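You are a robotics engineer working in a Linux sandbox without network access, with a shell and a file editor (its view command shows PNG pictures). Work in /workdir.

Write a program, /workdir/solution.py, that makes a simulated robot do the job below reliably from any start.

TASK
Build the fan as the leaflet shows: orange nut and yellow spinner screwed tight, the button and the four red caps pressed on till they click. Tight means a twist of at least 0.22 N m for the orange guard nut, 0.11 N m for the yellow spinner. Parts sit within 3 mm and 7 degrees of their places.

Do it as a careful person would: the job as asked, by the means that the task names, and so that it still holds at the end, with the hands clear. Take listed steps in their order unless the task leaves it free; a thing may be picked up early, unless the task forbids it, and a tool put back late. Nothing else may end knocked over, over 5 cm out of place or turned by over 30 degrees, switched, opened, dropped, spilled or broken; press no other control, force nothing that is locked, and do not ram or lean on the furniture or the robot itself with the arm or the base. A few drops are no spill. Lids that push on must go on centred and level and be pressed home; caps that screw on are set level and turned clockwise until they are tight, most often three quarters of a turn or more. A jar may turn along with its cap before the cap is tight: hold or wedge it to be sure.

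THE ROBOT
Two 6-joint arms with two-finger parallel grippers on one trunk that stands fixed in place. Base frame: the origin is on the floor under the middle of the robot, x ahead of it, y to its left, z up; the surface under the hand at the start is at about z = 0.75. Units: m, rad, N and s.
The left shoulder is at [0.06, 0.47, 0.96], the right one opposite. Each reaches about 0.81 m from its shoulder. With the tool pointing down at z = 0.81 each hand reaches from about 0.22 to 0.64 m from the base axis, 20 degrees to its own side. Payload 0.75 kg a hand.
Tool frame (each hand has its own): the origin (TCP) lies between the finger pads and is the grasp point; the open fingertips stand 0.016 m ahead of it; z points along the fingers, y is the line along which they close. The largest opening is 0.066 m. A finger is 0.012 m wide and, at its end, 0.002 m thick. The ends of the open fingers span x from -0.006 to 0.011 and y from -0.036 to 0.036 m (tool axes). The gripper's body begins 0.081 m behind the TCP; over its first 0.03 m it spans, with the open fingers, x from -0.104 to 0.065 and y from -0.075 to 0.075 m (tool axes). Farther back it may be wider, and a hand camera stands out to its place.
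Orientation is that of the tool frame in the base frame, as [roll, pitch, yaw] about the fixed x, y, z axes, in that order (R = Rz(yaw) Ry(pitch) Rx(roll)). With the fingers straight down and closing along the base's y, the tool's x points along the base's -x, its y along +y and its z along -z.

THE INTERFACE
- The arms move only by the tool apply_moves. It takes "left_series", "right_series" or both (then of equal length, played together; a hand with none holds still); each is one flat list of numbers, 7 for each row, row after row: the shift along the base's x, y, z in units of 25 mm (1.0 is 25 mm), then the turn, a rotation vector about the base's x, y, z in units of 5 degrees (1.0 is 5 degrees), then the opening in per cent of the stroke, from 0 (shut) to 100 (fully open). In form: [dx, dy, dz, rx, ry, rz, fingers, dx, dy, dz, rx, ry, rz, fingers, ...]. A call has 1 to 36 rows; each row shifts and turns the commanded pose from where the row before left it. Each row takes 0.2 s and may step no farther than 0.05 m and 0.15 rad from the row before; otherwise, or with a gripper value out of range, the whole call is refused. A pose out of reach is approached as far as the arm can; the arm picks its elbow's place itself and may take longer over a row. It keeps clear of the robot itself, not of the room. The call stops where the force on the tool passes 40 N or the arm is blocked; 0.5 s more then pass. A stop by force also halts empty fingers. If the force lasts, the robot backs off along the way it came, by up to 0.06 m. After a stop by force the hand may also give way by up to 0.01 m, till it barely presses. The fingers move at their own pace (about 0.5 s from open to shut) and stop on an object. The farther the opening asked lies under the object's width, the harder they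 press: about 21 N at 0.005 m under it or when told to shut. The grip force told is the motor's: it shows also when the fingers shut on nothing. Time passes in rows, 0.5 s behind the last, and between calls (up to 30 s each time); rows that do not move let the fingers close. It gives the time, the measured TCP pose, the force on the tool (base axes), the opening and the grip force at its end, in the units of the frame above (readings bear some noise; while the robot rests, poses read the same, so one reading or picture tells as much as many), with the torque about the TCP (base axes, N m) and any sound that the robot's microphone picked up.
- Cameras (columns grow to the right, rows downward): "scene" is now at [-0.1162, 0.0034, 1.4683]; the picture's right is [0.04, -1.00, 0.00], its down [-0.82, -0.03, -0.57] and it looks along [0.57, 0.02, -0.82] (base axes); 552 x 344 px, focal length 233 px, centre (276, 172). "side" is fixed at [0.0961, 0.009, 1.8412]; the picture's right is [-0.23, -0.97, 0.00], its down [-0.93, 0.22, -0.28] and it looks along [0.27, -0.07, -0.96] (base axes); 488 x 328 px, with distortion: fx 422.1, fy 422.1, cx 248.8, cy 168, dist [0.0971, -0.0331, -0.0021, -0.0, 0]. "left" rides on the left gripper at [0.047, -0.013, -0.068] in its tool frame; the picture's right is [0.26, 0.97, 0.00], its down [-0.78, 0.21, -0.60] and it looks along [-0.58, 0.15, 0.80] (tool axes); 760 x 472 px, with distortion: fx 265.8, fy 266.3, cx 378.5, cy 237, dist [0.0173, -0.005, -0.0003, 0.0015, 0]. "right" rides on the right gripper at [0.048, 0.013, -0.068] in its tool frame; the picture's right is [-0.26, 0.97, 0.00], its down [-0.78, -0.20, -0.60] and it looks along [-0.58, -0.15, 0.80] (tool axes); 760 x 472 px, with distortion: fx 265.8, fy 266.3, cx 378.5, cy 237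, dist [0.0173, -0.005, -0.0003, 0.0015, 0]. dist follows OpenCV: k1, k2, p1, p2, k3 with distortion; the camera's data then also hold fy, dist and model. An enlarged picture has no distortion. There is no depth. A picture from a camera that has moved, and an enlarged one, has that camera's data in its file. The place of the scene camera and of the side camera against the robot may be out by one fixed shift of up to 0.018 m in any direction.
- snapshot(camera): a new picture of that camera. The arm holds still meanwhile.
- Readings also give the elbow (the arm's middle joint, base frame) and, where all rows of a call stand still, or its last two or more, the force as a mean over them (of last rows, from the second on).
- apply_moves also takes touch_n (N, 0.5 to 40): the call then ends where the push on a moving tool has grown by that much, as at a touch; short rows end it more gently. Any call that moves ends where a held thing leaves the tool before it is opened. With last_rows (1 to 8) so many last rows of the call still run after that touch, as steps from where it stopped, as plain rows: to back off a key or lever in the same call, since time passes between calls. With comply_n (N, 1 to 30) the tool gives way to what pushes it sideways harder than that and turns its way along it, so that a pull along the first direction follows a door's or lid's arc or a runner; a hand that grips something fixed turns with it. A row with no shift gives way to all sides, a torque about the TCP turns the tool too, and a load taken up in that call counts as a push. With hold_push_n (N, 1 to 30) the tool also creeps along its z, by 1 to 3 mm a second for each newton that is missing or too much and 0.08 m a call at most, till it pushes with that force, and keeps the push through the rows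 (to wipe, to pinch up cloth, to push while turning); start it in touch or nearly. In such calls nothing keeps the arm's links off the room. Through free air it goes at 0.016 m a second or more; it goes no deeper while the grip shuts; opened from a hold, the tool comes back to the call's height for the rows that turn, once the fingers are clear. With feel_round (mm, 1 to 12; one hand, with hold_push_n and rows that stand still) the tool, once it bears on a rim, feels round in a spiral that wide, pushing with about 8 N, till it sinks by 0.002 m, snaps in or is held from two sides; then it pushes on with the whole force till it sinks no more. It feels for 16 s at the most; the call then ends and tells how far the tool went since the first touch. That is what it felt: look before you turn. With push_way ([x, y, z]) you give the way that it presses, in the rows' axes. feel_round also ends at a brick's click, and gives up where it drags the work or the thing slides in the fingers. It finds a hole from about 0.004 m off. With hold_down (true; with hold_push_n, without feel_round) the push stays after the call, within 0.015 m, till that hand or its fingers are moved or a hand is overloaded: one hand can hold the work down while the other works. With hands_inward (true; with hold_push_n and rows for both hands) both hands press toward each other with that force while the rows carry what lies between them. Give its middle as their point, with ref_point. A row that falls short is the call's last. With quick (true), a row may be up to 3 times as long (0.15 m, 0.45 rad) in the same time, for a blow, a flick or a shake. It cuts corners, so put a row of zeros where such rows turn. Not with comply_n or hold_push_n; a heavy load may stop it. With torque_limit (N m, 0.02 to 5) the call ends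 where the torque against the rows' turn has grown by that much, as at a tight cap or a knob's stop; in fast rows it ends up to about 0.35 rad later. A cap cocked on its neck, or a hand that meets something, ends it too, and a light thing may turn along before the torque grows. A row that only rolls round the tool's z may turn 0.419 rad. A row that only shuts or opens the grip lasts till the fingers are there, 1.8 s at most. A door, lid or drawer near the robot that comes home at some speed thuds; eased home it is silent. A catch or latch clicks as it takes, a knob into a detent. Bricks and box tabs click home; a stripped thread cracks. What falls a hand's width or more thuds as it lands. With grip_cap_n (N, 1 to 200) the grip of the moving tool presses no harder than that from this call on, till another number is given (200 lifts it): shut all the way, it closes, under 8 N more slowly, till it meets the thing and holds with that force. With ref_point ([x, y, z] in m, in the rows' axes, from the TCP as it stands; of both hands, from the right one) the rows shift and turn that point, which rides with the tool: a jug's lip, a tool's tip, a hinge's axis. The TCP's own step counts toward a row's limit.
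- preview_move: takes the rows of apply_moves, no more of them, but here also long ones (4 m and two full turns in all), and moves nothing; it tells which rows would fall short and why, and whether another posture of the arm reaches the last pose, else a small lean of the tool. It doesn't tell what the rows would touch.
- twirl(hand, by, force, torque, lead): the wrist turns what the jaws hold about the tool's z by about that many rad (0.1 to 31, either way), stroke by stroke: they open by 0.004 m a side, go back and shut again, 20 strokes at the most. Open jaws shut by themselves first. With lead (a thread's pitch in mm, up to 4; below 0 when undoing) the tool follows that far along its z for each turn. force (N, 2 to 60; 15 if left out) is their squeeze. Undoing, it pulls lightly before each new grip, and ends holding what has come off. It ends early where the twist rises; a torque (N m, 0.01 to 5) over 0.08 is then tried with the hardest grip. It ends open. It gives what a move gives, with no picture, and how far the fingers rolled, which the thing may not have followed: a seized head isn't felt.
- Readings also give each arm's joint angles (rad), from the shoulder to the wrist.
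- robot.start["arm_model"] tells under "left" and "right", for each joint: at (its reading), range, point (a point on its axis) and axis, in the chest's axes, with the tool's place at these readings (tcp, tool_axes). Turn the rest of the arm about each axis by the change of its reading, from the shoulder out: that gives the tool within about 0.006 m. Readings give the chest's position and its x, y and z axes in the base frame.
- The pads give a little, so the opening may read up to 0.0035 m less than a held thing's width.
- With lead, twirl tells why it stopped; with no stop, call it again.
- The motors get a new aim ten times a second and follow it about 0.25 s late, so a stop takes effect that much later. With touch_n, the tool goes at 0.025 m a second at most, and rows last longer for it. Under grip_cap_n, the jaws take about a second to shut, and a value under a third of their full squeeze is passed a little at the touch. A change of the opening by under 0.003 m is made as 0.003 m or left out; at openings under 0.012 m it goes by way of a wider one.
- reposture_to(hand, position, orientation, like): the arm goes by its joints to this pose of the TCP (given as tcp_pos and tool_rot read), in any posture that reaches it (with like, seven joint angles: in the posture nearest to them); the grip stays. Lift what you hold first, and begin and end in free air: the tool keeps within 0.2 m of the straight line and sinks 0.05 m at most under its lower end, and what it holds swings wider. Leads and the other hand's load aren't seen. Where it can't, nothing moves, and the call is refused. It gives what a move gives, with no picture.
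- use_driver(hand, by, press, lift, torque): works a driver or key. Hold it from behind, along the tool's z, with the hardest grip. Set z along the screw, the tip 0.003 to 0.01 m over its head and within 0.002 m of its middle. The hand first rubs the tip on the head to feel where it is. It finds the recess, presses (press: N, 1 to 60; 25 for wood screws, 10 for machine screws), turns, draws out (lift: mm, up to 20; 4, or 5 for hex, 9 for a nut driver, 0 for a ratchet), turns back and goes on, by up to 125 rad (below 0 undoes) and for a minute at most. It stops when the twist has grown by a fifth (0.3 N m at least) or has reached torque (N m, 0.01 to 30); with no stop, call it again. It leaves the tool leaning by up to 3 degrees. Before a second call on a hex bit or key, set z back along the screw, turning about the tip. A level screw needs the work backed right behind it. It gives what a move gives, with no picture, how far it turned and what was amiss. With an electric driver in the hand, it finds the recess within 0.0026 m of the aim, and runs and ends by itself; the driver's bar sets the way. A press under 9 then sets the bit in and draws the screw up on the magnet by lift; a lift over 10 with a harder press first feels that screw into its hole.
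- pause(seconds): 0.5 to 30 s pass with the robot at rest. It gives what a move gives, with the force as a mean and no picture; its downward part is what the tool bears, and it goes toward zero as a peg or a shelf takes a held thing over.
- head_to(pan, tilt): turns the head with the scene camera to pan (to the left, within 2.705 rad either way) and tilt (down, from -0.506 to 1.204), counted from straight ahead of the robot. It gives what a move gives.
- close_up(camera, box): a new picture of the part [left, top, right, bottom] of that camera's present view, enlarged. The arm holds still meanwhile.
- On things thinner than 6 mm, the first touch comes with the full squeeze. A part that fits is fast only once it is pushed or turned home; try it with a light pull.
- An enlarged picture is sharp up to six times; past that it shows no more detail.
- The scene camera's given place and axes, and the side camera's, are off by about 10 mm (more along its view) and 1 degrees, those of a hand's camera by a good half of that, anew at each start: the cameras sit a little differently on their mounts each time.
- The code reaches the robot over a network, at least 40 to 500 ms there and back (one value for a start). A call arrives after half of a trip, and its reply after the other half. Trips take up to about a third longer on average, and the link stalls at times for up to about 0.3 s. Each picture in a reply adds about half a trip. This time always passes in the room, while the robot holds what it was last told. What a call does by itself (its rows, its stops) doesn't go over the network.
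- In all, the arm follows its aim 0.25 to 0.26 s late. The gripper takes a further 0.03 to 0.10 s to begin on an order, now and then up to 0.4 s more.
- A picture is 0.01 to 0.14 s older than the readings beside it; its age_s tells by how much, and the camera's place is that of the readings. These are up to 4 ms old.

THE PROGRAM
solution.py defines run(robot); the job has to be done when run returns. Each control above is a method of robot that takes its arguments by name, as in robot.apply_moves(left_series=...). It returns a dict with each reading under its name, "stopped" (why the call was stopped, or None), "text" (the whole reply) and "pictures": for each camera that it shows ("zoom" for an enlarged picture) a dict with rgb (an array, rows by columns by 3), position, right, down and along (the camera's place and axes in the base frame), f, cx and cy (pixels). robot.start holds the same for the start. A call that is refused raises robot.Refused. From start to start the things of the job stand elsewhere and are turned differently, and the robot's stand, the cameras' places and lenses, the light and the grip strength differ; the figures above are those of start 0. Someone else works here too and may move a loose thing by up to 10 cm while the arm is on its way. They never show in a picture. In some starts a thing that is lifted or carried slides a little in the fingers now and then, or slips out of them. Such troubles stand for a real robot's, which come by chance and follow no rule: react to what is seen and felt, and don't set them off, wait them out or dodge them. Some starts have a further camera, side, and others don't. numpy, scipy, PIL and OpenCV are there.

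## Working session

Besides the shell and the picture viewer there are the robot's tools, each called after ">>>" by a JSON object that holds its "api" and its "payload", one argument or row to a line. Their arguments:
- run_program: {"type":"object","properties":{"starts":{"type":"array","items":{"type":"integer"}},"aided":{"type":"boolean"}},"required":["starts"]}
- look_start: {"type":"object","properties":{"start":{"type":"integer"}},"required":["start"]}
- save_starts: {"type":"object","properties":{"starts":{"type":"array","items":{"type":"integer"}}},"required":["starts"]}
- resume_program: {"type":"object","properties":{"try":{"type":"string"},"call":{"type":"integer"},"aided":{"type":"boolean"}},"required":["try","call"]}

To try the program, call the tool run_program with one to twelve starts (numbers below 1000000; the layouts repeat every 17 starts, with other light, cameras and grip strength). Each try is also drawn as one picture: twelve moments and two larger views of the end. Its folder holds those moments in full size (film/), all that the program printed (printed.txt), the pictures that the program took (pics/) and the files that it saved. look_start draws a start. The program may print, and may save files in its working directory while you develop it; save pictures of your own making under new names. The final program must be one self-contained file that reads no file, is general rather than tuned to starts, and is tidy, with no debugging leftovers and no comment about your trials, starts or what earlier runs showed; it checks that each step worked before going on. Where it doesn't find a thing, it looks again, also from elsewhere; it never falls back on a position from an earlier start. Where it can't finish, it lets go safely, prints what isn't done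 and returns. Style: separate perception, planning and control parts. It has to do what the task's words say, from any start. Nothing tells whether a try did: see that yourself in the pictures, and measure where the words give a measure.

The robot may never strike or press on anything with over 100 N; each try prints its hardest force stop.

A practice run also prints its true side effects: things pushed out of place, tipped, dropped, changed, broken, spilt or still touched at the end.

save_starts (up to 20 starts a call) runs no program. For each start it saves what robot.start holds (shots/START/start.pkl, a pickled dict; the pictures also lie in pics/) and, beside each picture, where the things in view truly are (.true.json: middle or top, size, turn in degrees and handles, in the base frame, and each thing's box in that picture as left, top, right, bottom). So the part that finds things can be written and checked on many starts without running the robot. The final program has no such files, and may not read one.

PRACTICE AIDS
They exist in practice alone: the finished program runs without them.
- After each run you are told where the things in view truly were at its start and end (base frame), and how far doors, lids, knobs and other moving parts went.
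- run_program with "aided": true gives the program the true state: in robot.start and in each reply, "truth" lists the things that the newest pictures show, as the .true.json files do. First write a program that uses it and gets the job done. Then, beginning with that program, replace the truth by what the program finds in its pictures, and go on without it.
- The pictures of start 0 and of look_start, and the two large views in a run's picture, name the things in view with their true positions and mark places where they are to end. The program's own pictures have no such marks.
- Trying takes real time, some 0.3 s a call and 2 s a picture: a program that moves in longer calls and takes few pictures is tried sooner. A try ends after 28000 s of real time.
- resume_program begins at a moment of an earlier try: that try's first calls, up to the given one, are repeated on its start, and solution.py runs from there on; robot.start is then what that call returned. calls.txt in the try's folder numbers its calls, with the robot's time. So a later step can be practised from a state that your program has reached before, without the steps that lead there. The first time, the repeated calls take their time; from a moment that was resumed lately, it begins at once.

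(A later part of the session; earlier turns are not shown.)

>>> {"api": "run_program", "payload": {
  "starts": [143,144,145,146,147,148,149,150,151,152,153,154],
  "aided": true
}}

```text
start 143: the program ran to its end; ended at 1852 s after 1208 calls; force stops 0; side effects: none; picture: runs/085_start143/film.png
truly, at the start (base frame, m): fan foot with motor middle [0.486, 0.095, 0.835], turned 82.0 degrees; rear guard middle [0.55, 0.41, 0.785], turned -90.0 degrees; blue propeller middle [0.42, 0.265, 0.771], turned -90.0 degrees; front guard middle [0.621, -0.241, 0.784], turned -127.0 degrees; black push button middle [0.466, -0.029, 0.766], turned -123.0 degrees; orange guard nut middle [0.586, -0.041, 0.764], turned -114.0 degrees; yellow spinner middle [0.378, -0.093, 0.768], turned 105.0 degrees; red guard cap middle [0.346, -0.211, 0.766], turned -108.0 degrees; red guard cap middle [0.376, -0.31, 0.758], turned -5.0 degrees; red guard cap middle [0.47, -0.122, 0.766], turned -161.0 degrees; red guard cap middle [0.437, -0.265, 0.766], turned 79.0 degrees; fan parts board middle [0.495, 0.11, 0.754], turned -90.0 degrees
truly, at the end (base frame, m): fan foot with motor middle [0.42, -0.114, 0.835], turned 49.0 degrees; rear guard middle [0.398, -0.094, 0.88], turned 138.0 degrees; blue propeller middle [0.398, -0.094, 0.888], turned 156.0 degrees; front guard middle [0.398, -0.094, 0.922], turned -132.0 degrees; black push button middle [0.474, -0.16, 0.788], turned -36.0 degrees; orange guard nut middle [0.398, -0.094, 0.862], turned -65.0 degrees; yellow spinner middle [0.398, -0.094, 0.913], turned 67.0 degrees; red guard cap middle [0.404, -0.193, 0.908], turned -165.0 degrees; red guard cap middle [0.299, -0.1, 0.908],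 turned -54.0 degrees; red guard cap middle [0.392, 0.005, 0.908], turned -173.0 degrees; red guard cap middle [0.497, -0.088, 0.908], turned -38.0 degrees; clothes peg jaw middle [0.55, -0.579, 0.86], turned to -0.0 degrees (shut 0.0, open 18.0); clothes peg middle [0.561, -0.579, 0.86], turned -89.0 degrees; clothes peg middle [0.549, -0.668, 0.86], turned -85.0 degrees; clothes peg jaw middle [0.588, -0.579, 0.86], turned to -0.0 degrees (shut 0.0, open 18.0); clothes peg middle [0.599, -0.579, 0.86], turned -92.0 degrees
truly, parts that move: clothes peg jaw turns from 0 (shut) to 18 (open) degrees: -0 at the start, -0 to -0 on the way, -0 at the end; clothes peg jaw turns from 0 (shut) to 18 (open) degrees: -0 at the start, -0 to -0 on the way, -0 at the end; clothes peg jaw turns from 0 (shut) to 18 (open) degrees: -0 at the start, -0 to -0 on the way, -0 at the end; clothes peg jaw turns from 0 (shut) to 18 (open) degrees: -0 at the start, -0 to -0 on the way, -0 at the end; clothes peg jaw turns from 0 (shut) to 18 (open) degrees: -0 at the start, -0 to -0 on the way, -0 at the end; tumble dryer water tank slides from 0 (shut) to 200 (open) mm: 0 at the start, 0 to 0 on the way, 0 at the end; clothes peg jaw turns from 0 (shut) to 18 (open) degrees: -0 at the start, -0 to -0 on the way, -0 at the end; clothes peg jaw turns from 0 (shut) to 18 (open) degrees: -0 at the start, -0 to -0 on the way, -0 at the end
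166 Setback: the button is not where it was.
280 Setback: the button is not where it was.
294 Setback: the button is not where it was.
311 Setback: the button is not where it was.
328 Setback: the button is not where it was.
729 Setback: the propeller does not go onto its seat.
868 Setback: the fingers shut to 0 mm on the spinner.
1208 The fan is built.
calls 1208 cpu 606 wall 2564

start 144: the program ran to its end; ended at 1227 s after 826 calls; force stops 0; side effects: none; picture: runs/085_start144/film.png
truly, at the start (base frame, m): fan foot with motor middle [0.555, 0.012, 0.835], turned -90.0 degrees; rear guard middle [0.599, 0.362, 0.785], turned 86.0 degrees; blue propeller middle [0.47, 0.165, 0.771], turned -90.0 degrees; front guard middle [0.636, -0.345, 0.785], turned 18.0 degrees; black push button middle [0.497, -0.133, 0.766], turned 62.0 degrees; orange guard nut middle [0.615, -0.135, 0.764], turned -90.0 degrees; yellow spinner middle [0.431, -0.159, 0.768], turned 33.0 degrees; red guard cap middle [0.563, -0.173, 0.766], turned 161.0 degrees; red guard cap middle [0.409, -0.264, 0.766], turned -122.0 degrees; red guard cap middle [0.401, -0.23, 0.766], turned -170.0 degrees; red guard cap middle [0.464, -0.384, 0.766], turned 78.0 degrees; fan parts board middle [0.545, 0.01, 0.754], turned -90.0 degrees
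truly, at the end (base frame, m): fan foot with motor middle [0.439, -0.088, 0.835], turned -144.0 degrees; rear guard middle [0.455, -0.113, 0.88], turned -54.0 degrees; blue propeller middle [0.455, -0.113, 0.888], turned -33.0 degrees; front guard middle [0.456, -0.112, 0.922], turned 35.0 degrees; black push button middle [0.397, -0.032, 0.788], turned -24.0 degrees; orange guard nut middle [0.455, -0.113, 0.862], turned 77.0 degrees; red guard cap middle [0.553, -0.129, 0.908], turned 34.0 degrees; red guard cap middle [0.472, -0.015, 0.908], turned -121.0 degrees; red guard cap middle [0.439, -0.21, 0.908], turned -155.0 degrees; red guard cap middle [0.358, -0.096, 0.908], turned 79.0 degrees; clothes peg middle [0.611, -0.679, 0.86], turned -89.0 degrees; clothes peg jaw middle [0.639, -0.679, 0.86], turned to -0.0 degrees (shut 0.0, open 18.0)
truly, parts that move: clothes peg jaw turns from 0 (shut) to 18 (open) degrees: -0 at the start, -0 to -0 on the way, -0 at the end; clothes peg jaw turns from 0 (shut) to 18 (open) degrees: -0 at the start, -0 to -0 on the way, -0 at the end; clothes peg jaw turns from 0 (shut) to 18 (open) degrees: -0 at the start, -0 to -0 on the way, -0 at the end; tumble dryer water tank slides from 0 (shut) to 200 (open) mm: 0 at the start, 0 to 0 on the way, 0 at the end; clothes peg jaw turns from 0 (shut) to 18 (open) degrees: -0 at the start, -0 to -0 on the way, -0 at the end
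826 The fan is built.
calls 826 cpu 146 wall 1481

start 145: the program ran to its end; ended at 1192 s after 701 calls; force stops 0; side effects: none; picture: runs/085_start145/film.png
truly, at the start (base frame, m): fan foot with motor middle [0.456, -0.039, 0.835], turned -90.0 degrees; rear guard middle [0.5, 0.26, 0.785], turned -90.0 degrees; blue propeller middle [0.37, 0.115, 0.771], turned -90.0 degrees; front guard middle [0.564, -0.386, 0.785], turned 29.0 degrees; black push button middle [0.292, -0.006, 0.766], turned -169.0 degrees; orange guard nut middle [0.586, -0.182, 0.764], turned 124.0 degrees; yellow spinner middle [0.294, -0.114, 0.768], turned -50.0 degrees; red guard cap middle [0.295, -0.411, 0.766], turned 100.0 degrees; red guard cap middle [0.38, -0.399, 0.766], turned 116.0 degrees; red guard cap middle [0.395, -0.482, 0.759], turned -45.0 degrees; red guard cap middle [0.339, -0.426, 0.766], turned -139.0 degrees; fan parts board middle [0.445, -0.04, 0.754], turned -90.0 degrees; desk fan leaflet middle [0.764, 0.004, 0.883], turned -92.0 degrees
truly, at the end (base frame, m): fan foot with motor middle [0.36, -0.091, 0.835], turned -102.0 degrees; rear guard middle [0.389, -0.098, 0.88], turned -12.0 degrees; blue propeller middle [0.389, -0.098, 0.888], turned 30.0 degrees; front guard middle [0.388, -0.098, 0.922], turned 79.0 degrees; black push button middle [0.291, -0.078, 0.788], turned -124.0 degrees; orange guard nut middle [0.389, -0.098, 0.862], turned 87.0 degrees; yellow spinner middle [0.389, -0.098, 0.913], turned -76.0 degrees; red guard cap middle [0.334, -0.015, 0.908], turned -155.0 degrees; red guard cap middle [0.443, -0.181, 0.908], turned 49.0 degrees; red guard cap middle [0.306, -0.153, 0.908], turned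 -12.0 degrees; red guard cap middle [0.471, -0.043, 0.908], turned 58.0 degrees; tumble dryer water tank middle [0.509, -0.761, 0.768], slid to 0.0 (shut 0.0, open 0.2)
truly, parts that move: clothes peg jaw turns from 0 (shut) to 18 (open) degrees: -0 at the start, -0 to -0 on the way, -0 at the end; clothes peg jaw turns from 0 (shut) to 18 (open) degrees: -0 at the start, -0 to -0 on the way, -0 at the end; clothes peg jaw turns from 0 (shut) to 18 (open) degrees: -0 at the start, -0 to -0 on the way, -0 at the end; clothes peg jaw turns from 0 (shut) to 18 (open) degrees: -0 at the start, -0 to -0 on the way, -0 at the end; clothes peg jaw turns from 0 (shut) to 18 (open) degrees: -0 at the start, -0 to -0 on the way, -0 at the end; tumble dryer water tank slides from 0 (shut) to 200 (open) mm: 0 at the start, 0 to 0 on the way, 0 at the end; clothes peg jaw turns from 0 (shut) to 18 (open) degrees: -0 at the start, -0 to -0 on the way, -0 at the end; clothes peg jaw turns from 0 (shut) to 18 (open) degrees: -0 at the start, -0 to -0 on the way, -0 at the end
386 Setback: the spinner is not where it was.
701 The fan is built.
calls 701 cpu 148 wall 1492

start 146: the program ran to its end; ended at 1279 s after 953 calls; force stops 0; side effects: none; picture: runs/085_start146/film.png
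truly, at the start (base frame, m): fan foot with motor middle [0.506, 0.111, 0.835], turned -90.0 degrees; rear guard middle [0.55, 0.41, 0.785], turned -90.0 degrees; blue propeller middle [0.373, 0.34, 0.771], turned 178.0 degrees; front guard middle [0.609, -0.223, 0.785], turned -73.0 degrees; black push button middle [0.343, 0.067, 0.766], turned -127.0 degrees; orange guard nut middle [0.595, -0.046, 0.764], turned -45.0 degrees; yellow spinner middle [0.342, -0.088, 0.768], turned -134.0 degrees; red guard cap middle [0.443, -0.089, 0.766], turned -66.0 degrees; red guard cap middle [0.366, -0.184, 0.766], turned 38.0 degrees; red guard cap middle [0.418, -0.182, 0.766], turned -7.0 degrees; red guard cap middle [0.41, -0.282, 0.766], turned 75.0 degrees; fan parts board middle [0.495, 0.11, 0.754], turned -90.0 degrees
truly, at the end (base frame, m): fan foot with motor middle [0.397, -0.049, 0.835], turned -105.0 degrees; rear guard middle [0.425, -0.058, 0.879], turned -105.0 degrees; blue propeller middle [0.425, -0.058, 0.888], turned -126.0 degrees; front guard middle [0.424, -0.058, 0.922], turned -15.0 degrees; black push button middle [0.33, -0.032, 0.786], turned 154.0 degrees; orange guard nut middle [0.425, -0.058, 0.862], turned -109.0 degrees; yellow spinner middle [0.424, -0.058, 0.913], turned -166.0 degrees; red guard cap middle [0.473, -0.144, 0.908], turned -124.0 degrees; red guard cap middle [0.51, -0.009, 0.908], turned -116.0 degrees; red guard cap middle [0.375, 0.028, 0.906], turned -130.0 degrees; red guard cap middle [0.338, -0.107, 0.906], turned 90.0 degrees; clothes peg jaw middle [0.55, -0.579, 0.86], turned to -0.0 degrees (shut 0.0, open 18.0); clothes peg middle [0.561, -0.579, 0.86], turned -89.0 degrees; clothes peg middle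 [0.549, -0.668, 0.86], turned -85.0 degrees; clothes peg jaw middle [0.588, -0.579, 0.86], turned to -0.0 degrees (shut 0.0, open 18.0); clothes peg middle [0.599, -0.579, 0.86], turned -92.0 degrees
truly, parts that move: clothes peg jaw turns from 0 (shut) to 18 (open) degrees: -0 at the start, -0 to -0 on the way, -0 at the end; clothes peg jaw turns from 0 (shut) to 18 (open) degrees: -0 at the start, -0 to -0 on the way, -0 at the end; clothes peg jaw turns from 0 (shut) to 18 (open) degrees: -0 at the start, -0 to -0 on the way, -0 at the end; clothes peg jaw turns from 0 (shut) to 18 (open) degrees: -0 at the start, -0 to -0 on the way, -0 at the end; clothes peg jaw turns from 0 (shut) to 18 (open) degrees: -0 at the start, -0 to -0 on the way, -0 at the end; tumble dryer water tank slides from 0 (shut) to 200 (open) mm: 0 at the start, 0 to 0 on the way, 0 at the end; clothes peg jaw turns from 0 (shut) to 18 (open) degrees: -0 at the start, -0 to -0 on the way, -0 at the end; clothes peg jaw turns from 0 (shut) to 18 (open) degrees: -0 at the start, -0 to -0 on the way, -0 at the end
309 Setback: the nut is not where it was.
953 The fan is built.
calls 953 cpu 370 wall 2016

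start 147: the program ran to its end; ended at 1457 s after 889 calls; force stops 0; side effects: none; picture: runs/085_start147/film.png
truly, at the start (base frame, m): fan foot with motor middle [0.527, 0.018, 0.835], turned 179.0 degrees; rear guard middle [0.5, 0.31, 0.785], turned -90.0 degrees; blue propeller middle [0.37, 0.165, 0.771], turned -90.0 degrees; front guard middle [0.554, -0.361, 0.784], turned 114.0 degrees; black push button middle [0.281, -0.171, 0.763], turned 16.0 degrees; orange guard nut middle [0.517, -0.181, 0.764], turned -88.0 degrees; yellow spinner middle [0.292, -0.013, 0.768], turned -148.0 degrees; red guard cap middle [0.377, -0.054, 0.766], turned 64.0 degrees; red guard cap middle [0.305, -0.223, 0.766], turned -11.0 degrees; red guard cap middle [0.395, -0.236, 0.766], turned -117.0 degrees; red guard cap middle [0.301, -0.316, 0.766], turned -54.0 degrees; fan parts board middle [0.445, 0.01, 0.754], turned -90.0 degrees; clothes peg jaw middle [0.5, -0.679, 0.86], turned to -0.0 degrees (shut 0.0, open 18.0); clothes peg middle [0.511, -0.679, 0.86], turned -89.0 degrees; clothes peg jaw middle [0.538, -0.679, 0.86], turned to -0.0 degrees (shut 0.0, open 18.0); clothes peg middle [0.549, -0.679, 0.86], turned -92.0 degrees
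truly, at the end (base frame, m): fan foot with motor middle [0.409, -0.06, 0.835], turned 130.0 degrees; rear guard middle [0.385, -0.078, 0.88], turned 130.0 degrees; blue propeller middle [0.385, -0.078, 0.888], turned -28.0 degrees; front guard middle [0.386, -0.077, 0.922], turned 130.0 degrees; black push button middle [0.462, -0.014, 0.788], turned -134.0 degrees; orange guard nut middle [0.385, -0.078, 0.862], turned -34.0 degrees; yellow spinner middle [0.385, -0.078, 0.913], turned 108.0 degrees; red guard cap middle [0.394, 0.021, 0.908], turned -77.0 degrees; red guard cap middle [0.484, -0.086, 0.908], turned 159.0 degrees; red guard cap middle [0.376, -0.176, 0.908], turned -142.0 degrees; red guard cap middle [0.287, -0.069, 0.908], turned -105.0 degrees; clothes peg jaw middle [0.538, -0.679, 0.86], turned to -0.0 degrees (shut 0.0, open 18.0); clothes peg middle [0.549, -0.679, 0.86], turned -92.0 degrees; clothes peg jaw middle [0.583, -0.68, 0.86], turned to -0.0 degrees (shut 0.0, open 18.0); clothes peg middle [0.593, -0.679, 0.86], turned -91.0 degrees; tumble dryer water tank middle [0.508, -0.712, 0.768], slid to 0.0 (shut 0.0, open 0.2)
truly, parts that move: clothes peg jaw turns from 0 (shut) to 18 (open) degrees: -0 at the start, -0 to -0 on the way, -0 at the end; clothes peg jaw turns from 0 (shut) to 18 (open) degrees: -0 at the start, -0 to -0 on the way, -0 at the end; clothes peg jaw turns from 0 (shut) to 18 (open) degrees: -0 at the start, -0 to -0 on the way, -0 at the end; clothes peg jaw turns from 0 (shut) to 18 (open) degrees: -0 at the start, -0 to -0 on the way, -0 at the end; tumble dryer water tank slides from 0 (shut) to 200 (open) mm: 0 at the start, 0 to 0 on the way, 0 at the end; clothes peg jaw turns from 0 (shut) to 18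 (open) degrees: -0 at the start, -0 to -0 on the way, -0 at the end; clothes peg jaw turns from 0 (shut) to 18 (open) degrees: -0 at the start, -0 to -0 on the way, -0 at the end; clothes peg jaw turns from 0 (shut) to 18 (open) degrees: -0 at the start, -0 to -0 on the way, -0 at the end
806 Setback: the cap is not where it was.
889 The fan is built.
calls 889 cpu 204 wall 1768

start 148: the program ran to its end; ended at 1176 s after 799 calls; force stops 0; side effects: none; picture: runs/085_start148/film.png
truly, at the start (base frame, m): fan foot with motor middle [0.537, 0.164, 0.835], turned -90.0 degrees; rear guard middle [0.5, 0.46, 0.785], turned -90.0 degrees; blue propeller middle [0.37, 0.315, 0.771], turned -90.0 degrees; front guard middle [0.548, -0.225, 0.784], turned 32.0 degrees; black push button middle [0.298, -0.019, 0.766], turned 140.0 degrees; orange guard nut middle [0.544, -0.009, 0.764], turned -71.0 degrees; yellow spinner middle [0.358, 0.002, 0.768], turned 33.0 degrees; red guard cap middle [0.34, 0.091, 0.766], turned -11.0 degrees; red guard cap middle [0.302, -0.165, 0.766], turned -111.0 degrees; red guard cap middle [0.322, -0.228, 0.766], turned 70.0 degrees; red guard cap middle [0.369, -0.103, 0.766], turned 162.0 degrees; fan parts board middle [0.445, 0.16, 0.754], turned -90.0 degrees; desk fan leaflet middle [0.762, 0.182, 0.883], turned -86.0 degrees
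truly, at the end (base frame, m): fan foot with motor middle [0.354, 0.038, 0.835], turned -63.0 degrees; rear guard middle [0.381, 0.05, 0.88], turned -153.0 degrees; blue propeller middle [0.381, 0.05, 0.888], turned 153.0 degrees; front guard middle [0.382, 0.05, 0.922], turned 117.0 degrees; black push button middle [0.292, 0.005, 0.788], turned 172.0 degrees; orange guard nut middle [0.381, 0.05, 0.862], turned 75.0 degrees; yellow spinner middle [0.381, 0.05, 0.913], turned 11.0 degrees; red guard cap middle [0.476, 0.019, 0.908], turned 177.0 degrees; red guard cap middle [0.351, -0.044, 0.908], turned -48.0 degrees; red guard cap middle [0.412, 0.144, 0.908], turned -27.0 degrees; red guard cap middle [0.287, 0.081, 0.908], turned 56.0 degrees; clothes peg jaw middle [0.5, -0.529, 0.86], turned to -0.0 degrees (shut 0.0, open 18.0); clothes peg middle [0.511, -0.529, 0.86], turned -89.0 degrees; clothes peg middle [0.499, -0.618, 0.86], turned -85.0 degrees; clothes peg jaw middle [0.538, -0.529, 0.86], turned to -0.0 degrees (shut 0.0, open 18.0); clothes peg middle [0.549, -0.529, 0.86], turned -92.0 degrees
truly, parts that move: clothes peg jaw turns from 0 (shut) to 18 (open) degrees: -0 at the start, -0 to -0 on the way, -0 at the end; clothes peg jaw turns from 0 (shut) to 18 (open) degrees: -0 at the start, -0 to -0 on the way, -0 at the end; clothes peg jaw turns from 0 (shut) to 18 (open) degrees: -0 at the start, -0 to -0 on the way, -0 at the end; clothes peg jaw turns from 0 (shut) to 18 (open) degrees: -0 at the start, -0 to -0 on the way, -0 at the end; clothes peg jaw turns from 0 (shut) to 18 (open) degrees: -0 at the start, -0 to -0 on the way, -0 at the end; clothes peg jaw turns from 0 (shut) to 18 (open) degrees: -0 at the start, -0 to -0 on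 the way, -0 at the end; tumble dryer water tank slides from 0 (shut) to 200 (open) mm: 0 at the start, 0 to 0 on the way, 0 at the end; clothes peg jaw turns from 0 (shut) to 18 (open) degrees: -0 at the start, -0 to -0 on the way, -0 at the end
799 The fan is built.
calls 799 cpu 270 wall 1724

start 149: the program ran to its end; ended at 1198 s after 796 calls; force stops 0; side effects: none; picture: runs/085_start149/film.png
truly, at the start (base frame, m): fan foot with motor middle [0.455, 0.161, 0.835], turned -90.0 degrees; rear guard middle [0.5, 0.46, 0.785], turned -90.0 degrees; blue propeller middle [0.37, 0.315, 0.771], turned -90.0 degrees; front guard middle [0.52, -0.147, 0.785], turned 100.0 degrees; black push button middle [0.301, -0.046, 0.766], turned 148.0 degrees; orange guard nut middle [0.558, 0.009, 0.764], turned 4.0 degrees; yellow spinner middle [0.298, 0.194, 0.768], turned 65.0 degrees; red guard cap middle [0.431, -0.013, 0.766], turned 4.0 degrees; red guard cap middle [0.379, -0.075, 0.766], turned -42.0 degrees; red guard cap middle [0.365, -0.186, 0.766], turned -137.0 degrees; red guard cap middle [0.333, -0.271, 0.759], turned -74.0 degrees; fan parts board middle [0.445, 0.16, 0.754], turned -90.0 degrees
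truly, at the end (base frame, m): fan foot with motor middle [0.343, -0.003, 0.835], turned -111.0 degrees; rear guard middle [0.369, -0.015, 0.879], turned 69.0 degrees; blue propeller middle [0.37, -0.015, 0.888], turned -20.0 degrees; front guard middle [0.369, -0.015, 0.922], turned 69.0 degrees; black push button middle [0.278, 0.021, 0.786], turned -18.0 degrees; orange guard nut middle [0.37, -0.015, 0.862], turned -123.0 degrees; yellow spinner middle [0.369, -0.015, 0.913], turned 169.0 degrees; red guard cap middle [0.329, 0.075, 0.906], turned -63.0 degrees; red guard cap middle [0.459, 0.025, 0.908], turned -161.0 degrees; red guard cap middle [0.278, -0.055, 0.906], turned -9.0 degrees; red guard cap middle [0.409, -0.106, 0.908], turned -11.0 degrees; clothes peg jaw middle [0.5, -0.529, 0.86], turned to -0.0 degrees (shut 0.0, open 18.0); clothes peg middle [0.511, -0.529, 0.86], turned -89.0 degrees; clothes peg middle [0.499, -0.618, 0.86], turned -85.0 degrees; clothes peg jaw middle [0.539, -0.529, 0.86], turned to -0.0 degrees (shut 0.0, open 18.0); clothes peg middle [0.549, -0.529, 0.86], turned -92.0 degrees
truly, parts that move: clothes peg jaw turns from 0 (shut) to 18 (open) degrees: -0 at the start, -0 to -0 on the way, -0 at the end; clothes peg jaw turns from 0 (shut) to 18 (open) degrees: -0 at the start, -0 to -0 on the way, -0 at the end; clothes peg jaw turns from 0 (shut) to 18 (open) degrees: -0 at the start, -0 to -0 on the way, -0 at the end; clothes peg jaw turns from 0 (shut) to 18 (open) degrees: -0 at the start, -0 to -0 on the way, -0 at the end; clothes peg jaw turns from 0 (shut) to 18 (open) degrees: -0 at the start, -0 to -0 on the way, -0 at the end; tumble dryer water tank slides from 0 (shut) to 200 (open) mm: 0 at the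 start, 0 to 0 on the way, 0 at the end
796 The fan is built.
calls 796 cpu 186 wall 1653

start 150: the program ran to its end; ended at 1758 s after 927 calls; force stops 0; side effects: none; picture: runs/085_start150/film.png
truly, at the start (base frame, m): fan foot with motor middle [0.456, 0.111, 0.835], turned -90.0 degrees; rear guard middle [0.498, 0.49, 0.785], turned -170.0 degrees; blue propeller middle [0.453, 0.288, 0.771], turned -164.0 degrees; front guard middle [0.534, -0.271, 0.784], turned -152.0 degrees; black push button middle [0.417, -0.074, 0.766], turned 16.0 degrees; orange guard nut middle [0.582, -0.105, 0.764], turned -153.0 degrees; yellow spinner middle [0.353, -0.067, 0.768], turned 25.0 degrees; red guard cap middle [0.299, -0.149, 0.766], turned 30.0 degrees; red guard cap middle [0.477, -0.12, 0.766], turned -101.0 degrees; red guard cap middle [0.512, -0.111, 0.766], turned 90.0 degrees; red guard cap middle [0.329, -0.263, 0.766], turned -45.0 degrees; fan parts board middle [0.445, 0.11, 0.754], turned -90.0 degrees
truly, at the end (base frame, m): fan foot with motor middle [0.334, 0.101, 0.835], turned -114.0 degrees; rear guard middle [0.36, 0.088, 0.879], turned 156.0 degrees; blue propeller middle [0.359, 0.088, 0.888], turned 175.0 degrees; front guard middle [0.569, -0.113, 0.785], turned 162.0 degrees; black push button middle [0.269, 0.128, 0.786], turned 58.0 degrees; orange guard nut middle [0.36, 0.088, 0.862], turned -155.0 degrees; yellow spinner middle [0.359, 0.088, 0.913], turned -13.0 degrees; red guard cap middle [0.299, -0.149, 0.766], turned 30.0 degrees; red guard cap middle [0.473, -0.118, 0.766], turned -94.0 degrees; red guard cap middle [0.512, -0.111, 0.766], turned 91.0 degrees; red guard cap middle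 [0.329, -0.263, 0.766], turned -45.0 degrees; desk fan leaflet middle [0.78, 0.085, 0.883], turned -93.0 degrees; fan parts board middle [0.445, 0.11, 0.754], turned -90.0 degrees; pale blue wash basin middle [0.88, -0.337, 0.8], turned -90.0 degrees; small orange t-shirt middle [0.879, -0.346, 0.786], its own corners (two of the hem, then the upper outer ends) [[0.965, -0.332, 0.756], [0.887, -0.35, 0.755], [0.831, -0.247, 0.755], [0.936, -0.42, 0.755]], the middle of its top edge [0.789, -0.318, 0.756], 21% lying open
truly, parts that move: clothes peg jaw turns from 0 (shut) to 18 (open) degrees: -0 at the start, -0 to -0 on the way, -0 at the end; clothes peg jaw turns from 0 (shut) to 18 (open) degrees: -0 at the start, -0 to -0 on the way, -0 at the end; clothes peg jaw turns from 0 (shut) to 18 (open) degrees: -0 at the start, -0 to -0 on the way, -0 at the end; clothes peg jaw turns from 0 (shut) to 18 (open) degrees: -0 at the start, -0 to -0 on the way, -0 at the end; clothes peg jaw turns from 0 (shut) to 18 (open) degrees: -0 at the start, -0 to -0 on the way, -0 at the end; clothes peg jaw turns from 0 (shut) to 18 (open) degrees: -0 at the start, -0 to -0 on the way, -0 at the end; clothes peg jaw turns from 0 (shut) to 18 (open) degrees: -0 at the start, -0 to -0 on the way, -0 at the end
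603 Setback: the front guard does not go onto its seat.
641 Setback: the right arm stopped: stopped in row 33 (right hand): the held thing left the tool; the commanded pose is now the measured one.
694 Setback: the cap is not where it was.
711 Setback: the front guard is not where it was.
760 Setback: the front guard is not where it was.
811 Setback: the front guard is not where it was.
869 Setback: the front guard is not where it was.
909 Setback: the front guard is not where it was.
918 Setback: the front guard is not where it was.
927 Setback: the front guard is not where it was.
halted
calls 927 cpu 296 wall 1907

start 151: the program ran to its end; ended at 1143 s after 672 calls; force stops 0; side effects: none; picture: runs/085_start151/film.png
truly, at the start (base frame, m): fan foot with motor middle [0.455, 0.061, 0.835], turned -90.0 degrees; rear guard middle [0.5, 0.405, 0.785], turned 176.0 degrees; blue propeller middle [0.37, 0.215, 0.771], turned -90.0 degrees; front guard middle [0.53, -0.258, 0.785], turned 14.0 degrees; black push button middle [0.295, -0.254, 0.766], turned 145.0 degrees; orange guard nut middle [0.569, -0.093, 0.764], turned -20.0 degrees; yellow spinner middle [0.359, -0.057, 0.768], turned 53.0 degrees; red guard cap middle [0.292, 0.078, 0.766], turned 100.0 degrees; red guard cap middle [0.336, -0.349, 0.759], turned -91.0 degrees; red guard cap middle [0.377, -0.197, 0.766], turned 92.0 degrees; red guard cap middle [0.376, -0.281, 0.766], turned -18.0 degrees; fan parts board middle [0.445, 0.06, 0.754], turned -90.0 degrees; desk fan leaflet middle [0.773, 0.111, 0.883], turned -104.0 degrees
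truly, at the end (base frame, m): fan foot with motor middle [0.332, -0.045, 0.834], turned -94.0 degrees; rear guard middle [0.36, -0.047, 0.879], turned 177.0 degrees; blue propeller middle [0.36, -0.048, 0.888], turned 138.0 degrees; front guard middle [0.359, -0.048, 0.922], turned -3.0 degrees; black push button middle [0.262, -0.042, 0.786], turned 51.0 degrees; orange guard nut middle [0.36, -0.048, 0.862], turned 2.0 degrees; yellow spinner middle [0.359, -0.048, 0.913], turned 63.0 degrees; red guard cap middle [0.294, 0.027, 0.906], turned 174.0 degrees; red guard cap middle [0.425, -0.122, 0.909], turned -149.0 degrees; red guard cap middle [0.433, 0.018, 0.909], turned 25.0 degrees; red guard cap middle [0.285, -0.113, 0.906], turned -6.0 degrees; clothes peg jaw middle [0.5, -0.629, 0.86], turned to -0.0 degrees (shut 0.0, open 18.0); clothes peg middle [0.511, -0.629, 0.86], turned -89.0 degrees; clothes peg jaw middle [0.539, -0.629, 0.86], turned to -0.0 degrees (shut 0.0, open 18.0); clothes peg middle [0.549, -0.629, 0.86], turned -92.0 degrees; clothes peg jaw middle [0.583, -0.629, 0.86], turned to -0.0 degrees (shut 0.0, open 18.0)
truly, parts that move: clothes peg jaw turns from 0 (shut) to 18 (open) degrees: -0 at the start, -0 to -0 on the way, -0 at the end; clothes peg jaw turns from 0 (shut) to 18 (open) degrees: -0 at the start, -0 to -0 on the way, -0 at the end; clothes peg jaw turns from 0 (shut) to 18 (open) degrees: -0 at the start, -0 to -0 on the way, -0 at the end; clothes peg jaw turns from 0 (shut) to 18 (open) degrees: -0 at the start, -0 to -0 on the way, -0 at the end; tumble dryer water tank slides from 0 (shut) to 200 (open) mm: 0 at the start, 0 to 0 on the way, 0 at the end; clothes peg jaw turns from 0 (shut) to 18 (open)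 degrees: -0 at the start, -0 to -0 on the way, -0 at the end; clothes peg jaw turns from 0 (shut) to 18 (open) degrees: -0 at the start, -0 to -0 on the way, -0 at the end; clothes peg jaw turns from 0 (shut) to 18 (open) degrees: -0 at the start, -0 to -0 on the way, -0 at the end
672 The fan is built.
calls 672 cpu 196 wall 1600

start 152: the program ran to its end; ended at 1084 s after 769 calls; force stops 0; side effects: none; picture: runs/085_start152/film.png
truly, at the start (base frame, m): fan foot with motor middle [0.455, 0.011, 0.835], turned -90.0 degrees; rear guard middle [0.5, 0.31, 0.785], turned -90.0 degrees; blue propeller middle [0.37, 0.165, 0.771], turned -90.0 degrees; front guard middle [0.539, -0.327, 0.785], turned -7.0 degrees; black push button middle [0.328, -0.014, 0.766], turned 75.0 degrees; orange guard nut middle [0.607, -0.137, 0.763], turned 80.0 degrees; yellow spinner middle [0.35, -0.153, 0.768], turned 159.0 degrees; red guard cap middle [0.313, 0.028, 0.766], turned 91.0 degrees; red guard cap middle [0.387, -0.425, 0.759], turned 113.0 degrees; red guard cap middle [0.376, -0.272, 0.766], turned -94.0 degrees; red guard cap middle [0.306, -0.22, 0.766], turned -36.0 degrees; fan parts board middle [0.445, 0.01, 0.754], turned -90.0 degrees
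truly, at the end (base frame, m): fan foot with motor middle [0.34, -0.028, 0.835], turned -107.0 degrees; rear guard middle [0.367, -0.037, 0.879], turned -109.0 degrees; blue propeller middle [0.367, -0.037, 0.888], turned -51.0 degrees; front guard middle [0.367, -0.037, 0.922], turned 71.0 degrees; black push button middle [0.273, -0.008, 0.786], turned 72.0 degrees; orange guard nut middle [0.367, -0.037, 0.862], turned 30.0 degrees; yellow spinner middle [0.366, -0.037, 0.913], turned -81.0 degrees; red guard cap middle [0.323, 0.052, 0.906], turned 90.0 degrees; red guard cap middle [0.41, -0.126, 0.908], turned 40.0 degrees; red guard cap middle [0.277, -0.08, 0.906], turned -98.0 degrees; red guard cap middle [0.456, 0.006, 0.908], turned -172.0 degrees; clothes peg jaw middle [0.5, -0.679, 0.86], turned to -0.0 degrees (shut 0.0, open 18.0); clothes peg middle [0.511, -0.679, 0.86], turned -89.0 degrees; clothes peg jaw middle [0.539, -0.679, 0.86], turned to -0.0 degrees (shut 0.0, open 18.0); clothes peg middle [0.549, -0.679, 0.86], turned -92.0 degrees; clothes peg jaw middle [0.583, -0.679, 0.86], turned to -0.0 degrees (shut 0.0, open 18.0)
truly, parts that move: clothes peg jaw turns from 0 (shut) to 18 (open) degrees: -0 at the start, -0 to -0 on the way, -0 at the end; clothes peg jaw turns from 0 (shut) to 18 (open) degrees: -0 at the start, -0 to -0 on the way, -0 at the end; clothes peg jaw turns from 0 (shut) to 18 (open) degrees: -0 at the start, -0 to -0 on the way, -0 at the end; clothes peg jaw turns from 0 (shut) to 18 (open) degrees: -0 at the start, -0 to -0 on the way, -0 at the end; tumble dryer water tank slides from 0 (shut) to 200 (open) mm: 0 at the start, 0 to 0 on the way, 0 at the end; clothes peg jaw turns from 0 (shut) to 18 (open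) degrees: -0 at the start, -0 to -0 on the way, -0 at the end; clothes peg jaw turns from 0 (shut) to 18 (open) degrees: -0 at the start, -0 to -0 on the way, -0 at the end; clothes peg jaw turns from 0 (shut) to 18 (open) degrees: -0 at the start, -0 to -0 on the way, -0 at the end
66 Setback: the nut is not where it was.
769 The fan is built.
calls 769 cpu 180 wall 1572

start 153: the program ran to its end; ended at 1405 s after 748 calls; force stops 0; side effects: none; picture: runs/085_start153/film.png
truly, at the start (base frame, m): fan foot with motor middle [0.523, -0.029, 0.835], turned -69.0 degrees; rear guard middle [0.5, 0.31, 0.785], turned -90.0 degrees; blue propeller middle [0.37, 0.165, 0.771], turned -90.0 degrees; front guard middle [0.471, -0.379, 0.785], turned -17.0 degrees; black push button middle [0.455, -0.199, 0.766], turned 150.0 degrees; orange guard nut middle [0.57, -0.19, 0.764], turned 85.0 degrees; yellow spinner middle [0.291, -0.168, 0.768], turned 87.0 degrees; red guard cap middle [0.275, -0.148, 0.758], turned 86.0 degrees; red guard cap middle [0.311, -0.371, 0.766], turned 111.0 degrees; red guard cap middle [0.39, -0.234, 0.766], turned 35.0 degrees; red guard cap middle [0.314, -0.29, 0.766], turned 68.0 degrees; fan parts board middle [0.445, 0.01, 0.754], turned -90.0 degrees; clothes peg jaw middle [0.5, -0.679, 0.86], turned to -0.0 degrees (shut 0.0, open 18.0); clothes peg middle [0.511, -0.679, 0.86], turned -89.0 degrees; clothes peg jaw middle [0.538, -0.679, 0.86], turned to -0.0 degrees (shut 0.0, open 18.0); clothes peg jaw middle [0.583, -0.68, 0.86], turned to -0.0 degrees (shut 0.0, open 18.0)
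truly, at the end (base frame, m): fan foot with motor middle [0.337, -0.057, 0.835], turned -115.0 degrees; rear guard middle [0.362, -0.07, 0.879], turned -115.0 degrees; blue propeller middle [0.363, -0.07, 0.888], turned -21.0 degrees; front guard middle [0.362, -0.069, 0.922], turned 65.0 degrees; black push button middle [0.273, -0.029, 0.786], turned -116.0 degrees; orange guard nut middle [0.363, -0.071, 0.862], turned 49.0 degrees; yellow spinner middle [0.362, -0.07, 0.913], turned -166.0 degrees; red guard cap middle [0.269, -0.104, 0.906], turned 112.0 degrees; red guard cap middle [0.455, -0.036, 0.908], turned -67.0 degrees; red guard cap middle [0.328, 0.023, 0.906], turned 58.0 degrees; red guard cap middle [0.396, -0.163, 0.908], turned 166.0 degrees; clothes peg middle [0.511, -0.679, 0.86], turned -89.0 degrees; clothes peg jaw middle [0.538, -0.679, 0.86], turned to -0.0 degrees (shut 0.0, open 18.0); clothes peg middle [0.549, -0.679, 0.86], turned -92.0 degrees; clothes peg middle [0.499, -0.768, 0.86], turned -85.0 degrees; clothes peg jaw middle [0.583, -0.68, 0.86], turned to -0.0 degrees (shut 0.0, open 18.0)
truly, parts that move: clothes peg jaw turns from 0 (shut) to 18 (open) degrees: -0 at the start, -0 to -0 on the way, -0 at the end; clothes peg jaw turns from 0 (shut) to 18 (open) degrees: -0 at the start, -0 to -0 on the way, -0 at the end; clothes peg jaw turns from 0 (shut) to 18 (open) degrees: -0 at the start, -0 to -0 on the way, -0 at the end; clothes peg jaw turns from 0 (shut) to 18 (open) degrees: -0 at the start, -0 to -0 on the way, -0 at the end; clothes peg jaw turns from 0 (shut) to 18 (open) degrees: -0 at the start, -0 to -0 on the way, -0 at the end; tumble dryer water tank slides from 0 (shut) to 200 (open) mm: 0 at the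 start, 0 to 0 on the way, 0 at the end; clothes peg jaw turns from 0 (shut) to 18 (open) degrees: -0 at the start, -0 to -0 on the way, -0 at the end; clothes peg jaw turns from 0 (shut) to 18 (open) degrees: -0 at the start, -0 to -0 on the way, -0 at the end
748 The fan is built.
calls 748 cpu 262 wall 1917

start 154: the program ran to its end; ended at 1173 s after 753 calls; force stops 0; side effects: none; picture: runs/085_start154/film.png
truly, at the start (base frame, m): fan foot with motor middle [0.571, 0.133, 0.835], turned 93.0 degrees; rear guard middle [0.55, 0.46, 0.785], turned -90.0 degrees; blue propeller middle [0.42, 0.315, 0.771], turned -90.0 degrees; front guard middle [0.55, -0.14, 0.785], turned -90.0 degrees; black push button middle [0.343, 0.2, 0.766], turned 128.0 degrees; orange guard nut middle [0.585, 0.018, 0.764], turned 38.0 degrees; yellow spinner middle [0.343, -0.16, 0.768], turned -38.0 degrees; red guard cap middle [0.319, -0.048, 0.758], turned 94.0 degrees; red guard cap middle [0.474, -0.284, 0.759], turned 68.0 degrees; red guard cap middle [0.378, -0.098, 0.766], turned -32.0 degrees; red guard cap middle [0.418, -0.171, 0.766], turned -108.0 degrees; fan parts board middle [0.495, 0.16, 0.754], turned -90.0 degrees
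truly, at the end (base frame, m): fan foot with motor middle [0.434, 0.071, 0.835], turned 68.0 degrees; rear guard middle [0.407, 0.083, 0.88], turned -112.0 degrees; blue propeller middle [0.407, 0.083, 0.888], turned -130.0 degrees; front guard middle [0.407, 0.083, 0.922], turned -22.0 degrees; black push button middle [0.5, 0.045, 0.788], turned 175.0 degrees; orange guard nut middle [0.407, 0.083, 0.862], turned -9.0 degrees; yellow spinner middle [0.407, 0.083, 0.913], turned -151.0 degrees; red guard cap middle [0.499, 0.121, 0.908], turned -116.0 degrees; red guard cap middle [0.446, -0.008, 0.908], turned -20.0 degrees; red guard cap middle [0.369, 0.174, 0.908], turned -102.0 degrees; red guard cap middle [0.316, 0.045, 0.908], turned 176.0 degrees; clothes peg jaw middle [0.55, -0.529, 0.86], turned to -0.0 degrees (shut 0.0, open 18.0); clothes peg middle [0.561, -0.529, 0.86], turned -89.0 degrees; clothes peg middle [0.549, -0.618, 0.86], turned -85.0 degrees; clothes peg jaw middle [0.588, -0.529, 0.86], turned to -0.0 degrees (shut 0.0, open 18.0); clothes peg middle [0.599, -0.529, 0.86], turned -92.0 degrees
truly, parts that move: clothes peg jaw turns from 0 (shut) to 18 (open) degrees: -0 at the start, -0 to -0 on the way, -0 at the end; clothes peg jaw turns from 0 (shut) to 18 (open) degrees: -0 at the start, -0 to -0 on the way, -0 at the end; clothes peg jaw turns from 0 (shut) to 18 (open) degrees: -0 at the start, -0 to -0 on the way, -0 at the end; clothes peg jaw turns from 0 (shut) to 18 (open) degrees: -0 at the start, -0 to -0 on the way, -0 at the end; clothes peg jaw turns from 0 (shut) to 18 (open) degrees: -0 at the start, -0 to -0 on the way, -0 at the end; clothes peg jaw turns from 0 (shut) to 18 (open) degrees: -0 at the start, -0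 to -0 on the way, -0 at the end; tumble dryer water tank slides from 0 (shut) to 200 (open) mm: 0 at the start, 0 to 0 on the way, 0 at the end
753 The fan is built.
calls 753 cpu 182 wall 1596
```

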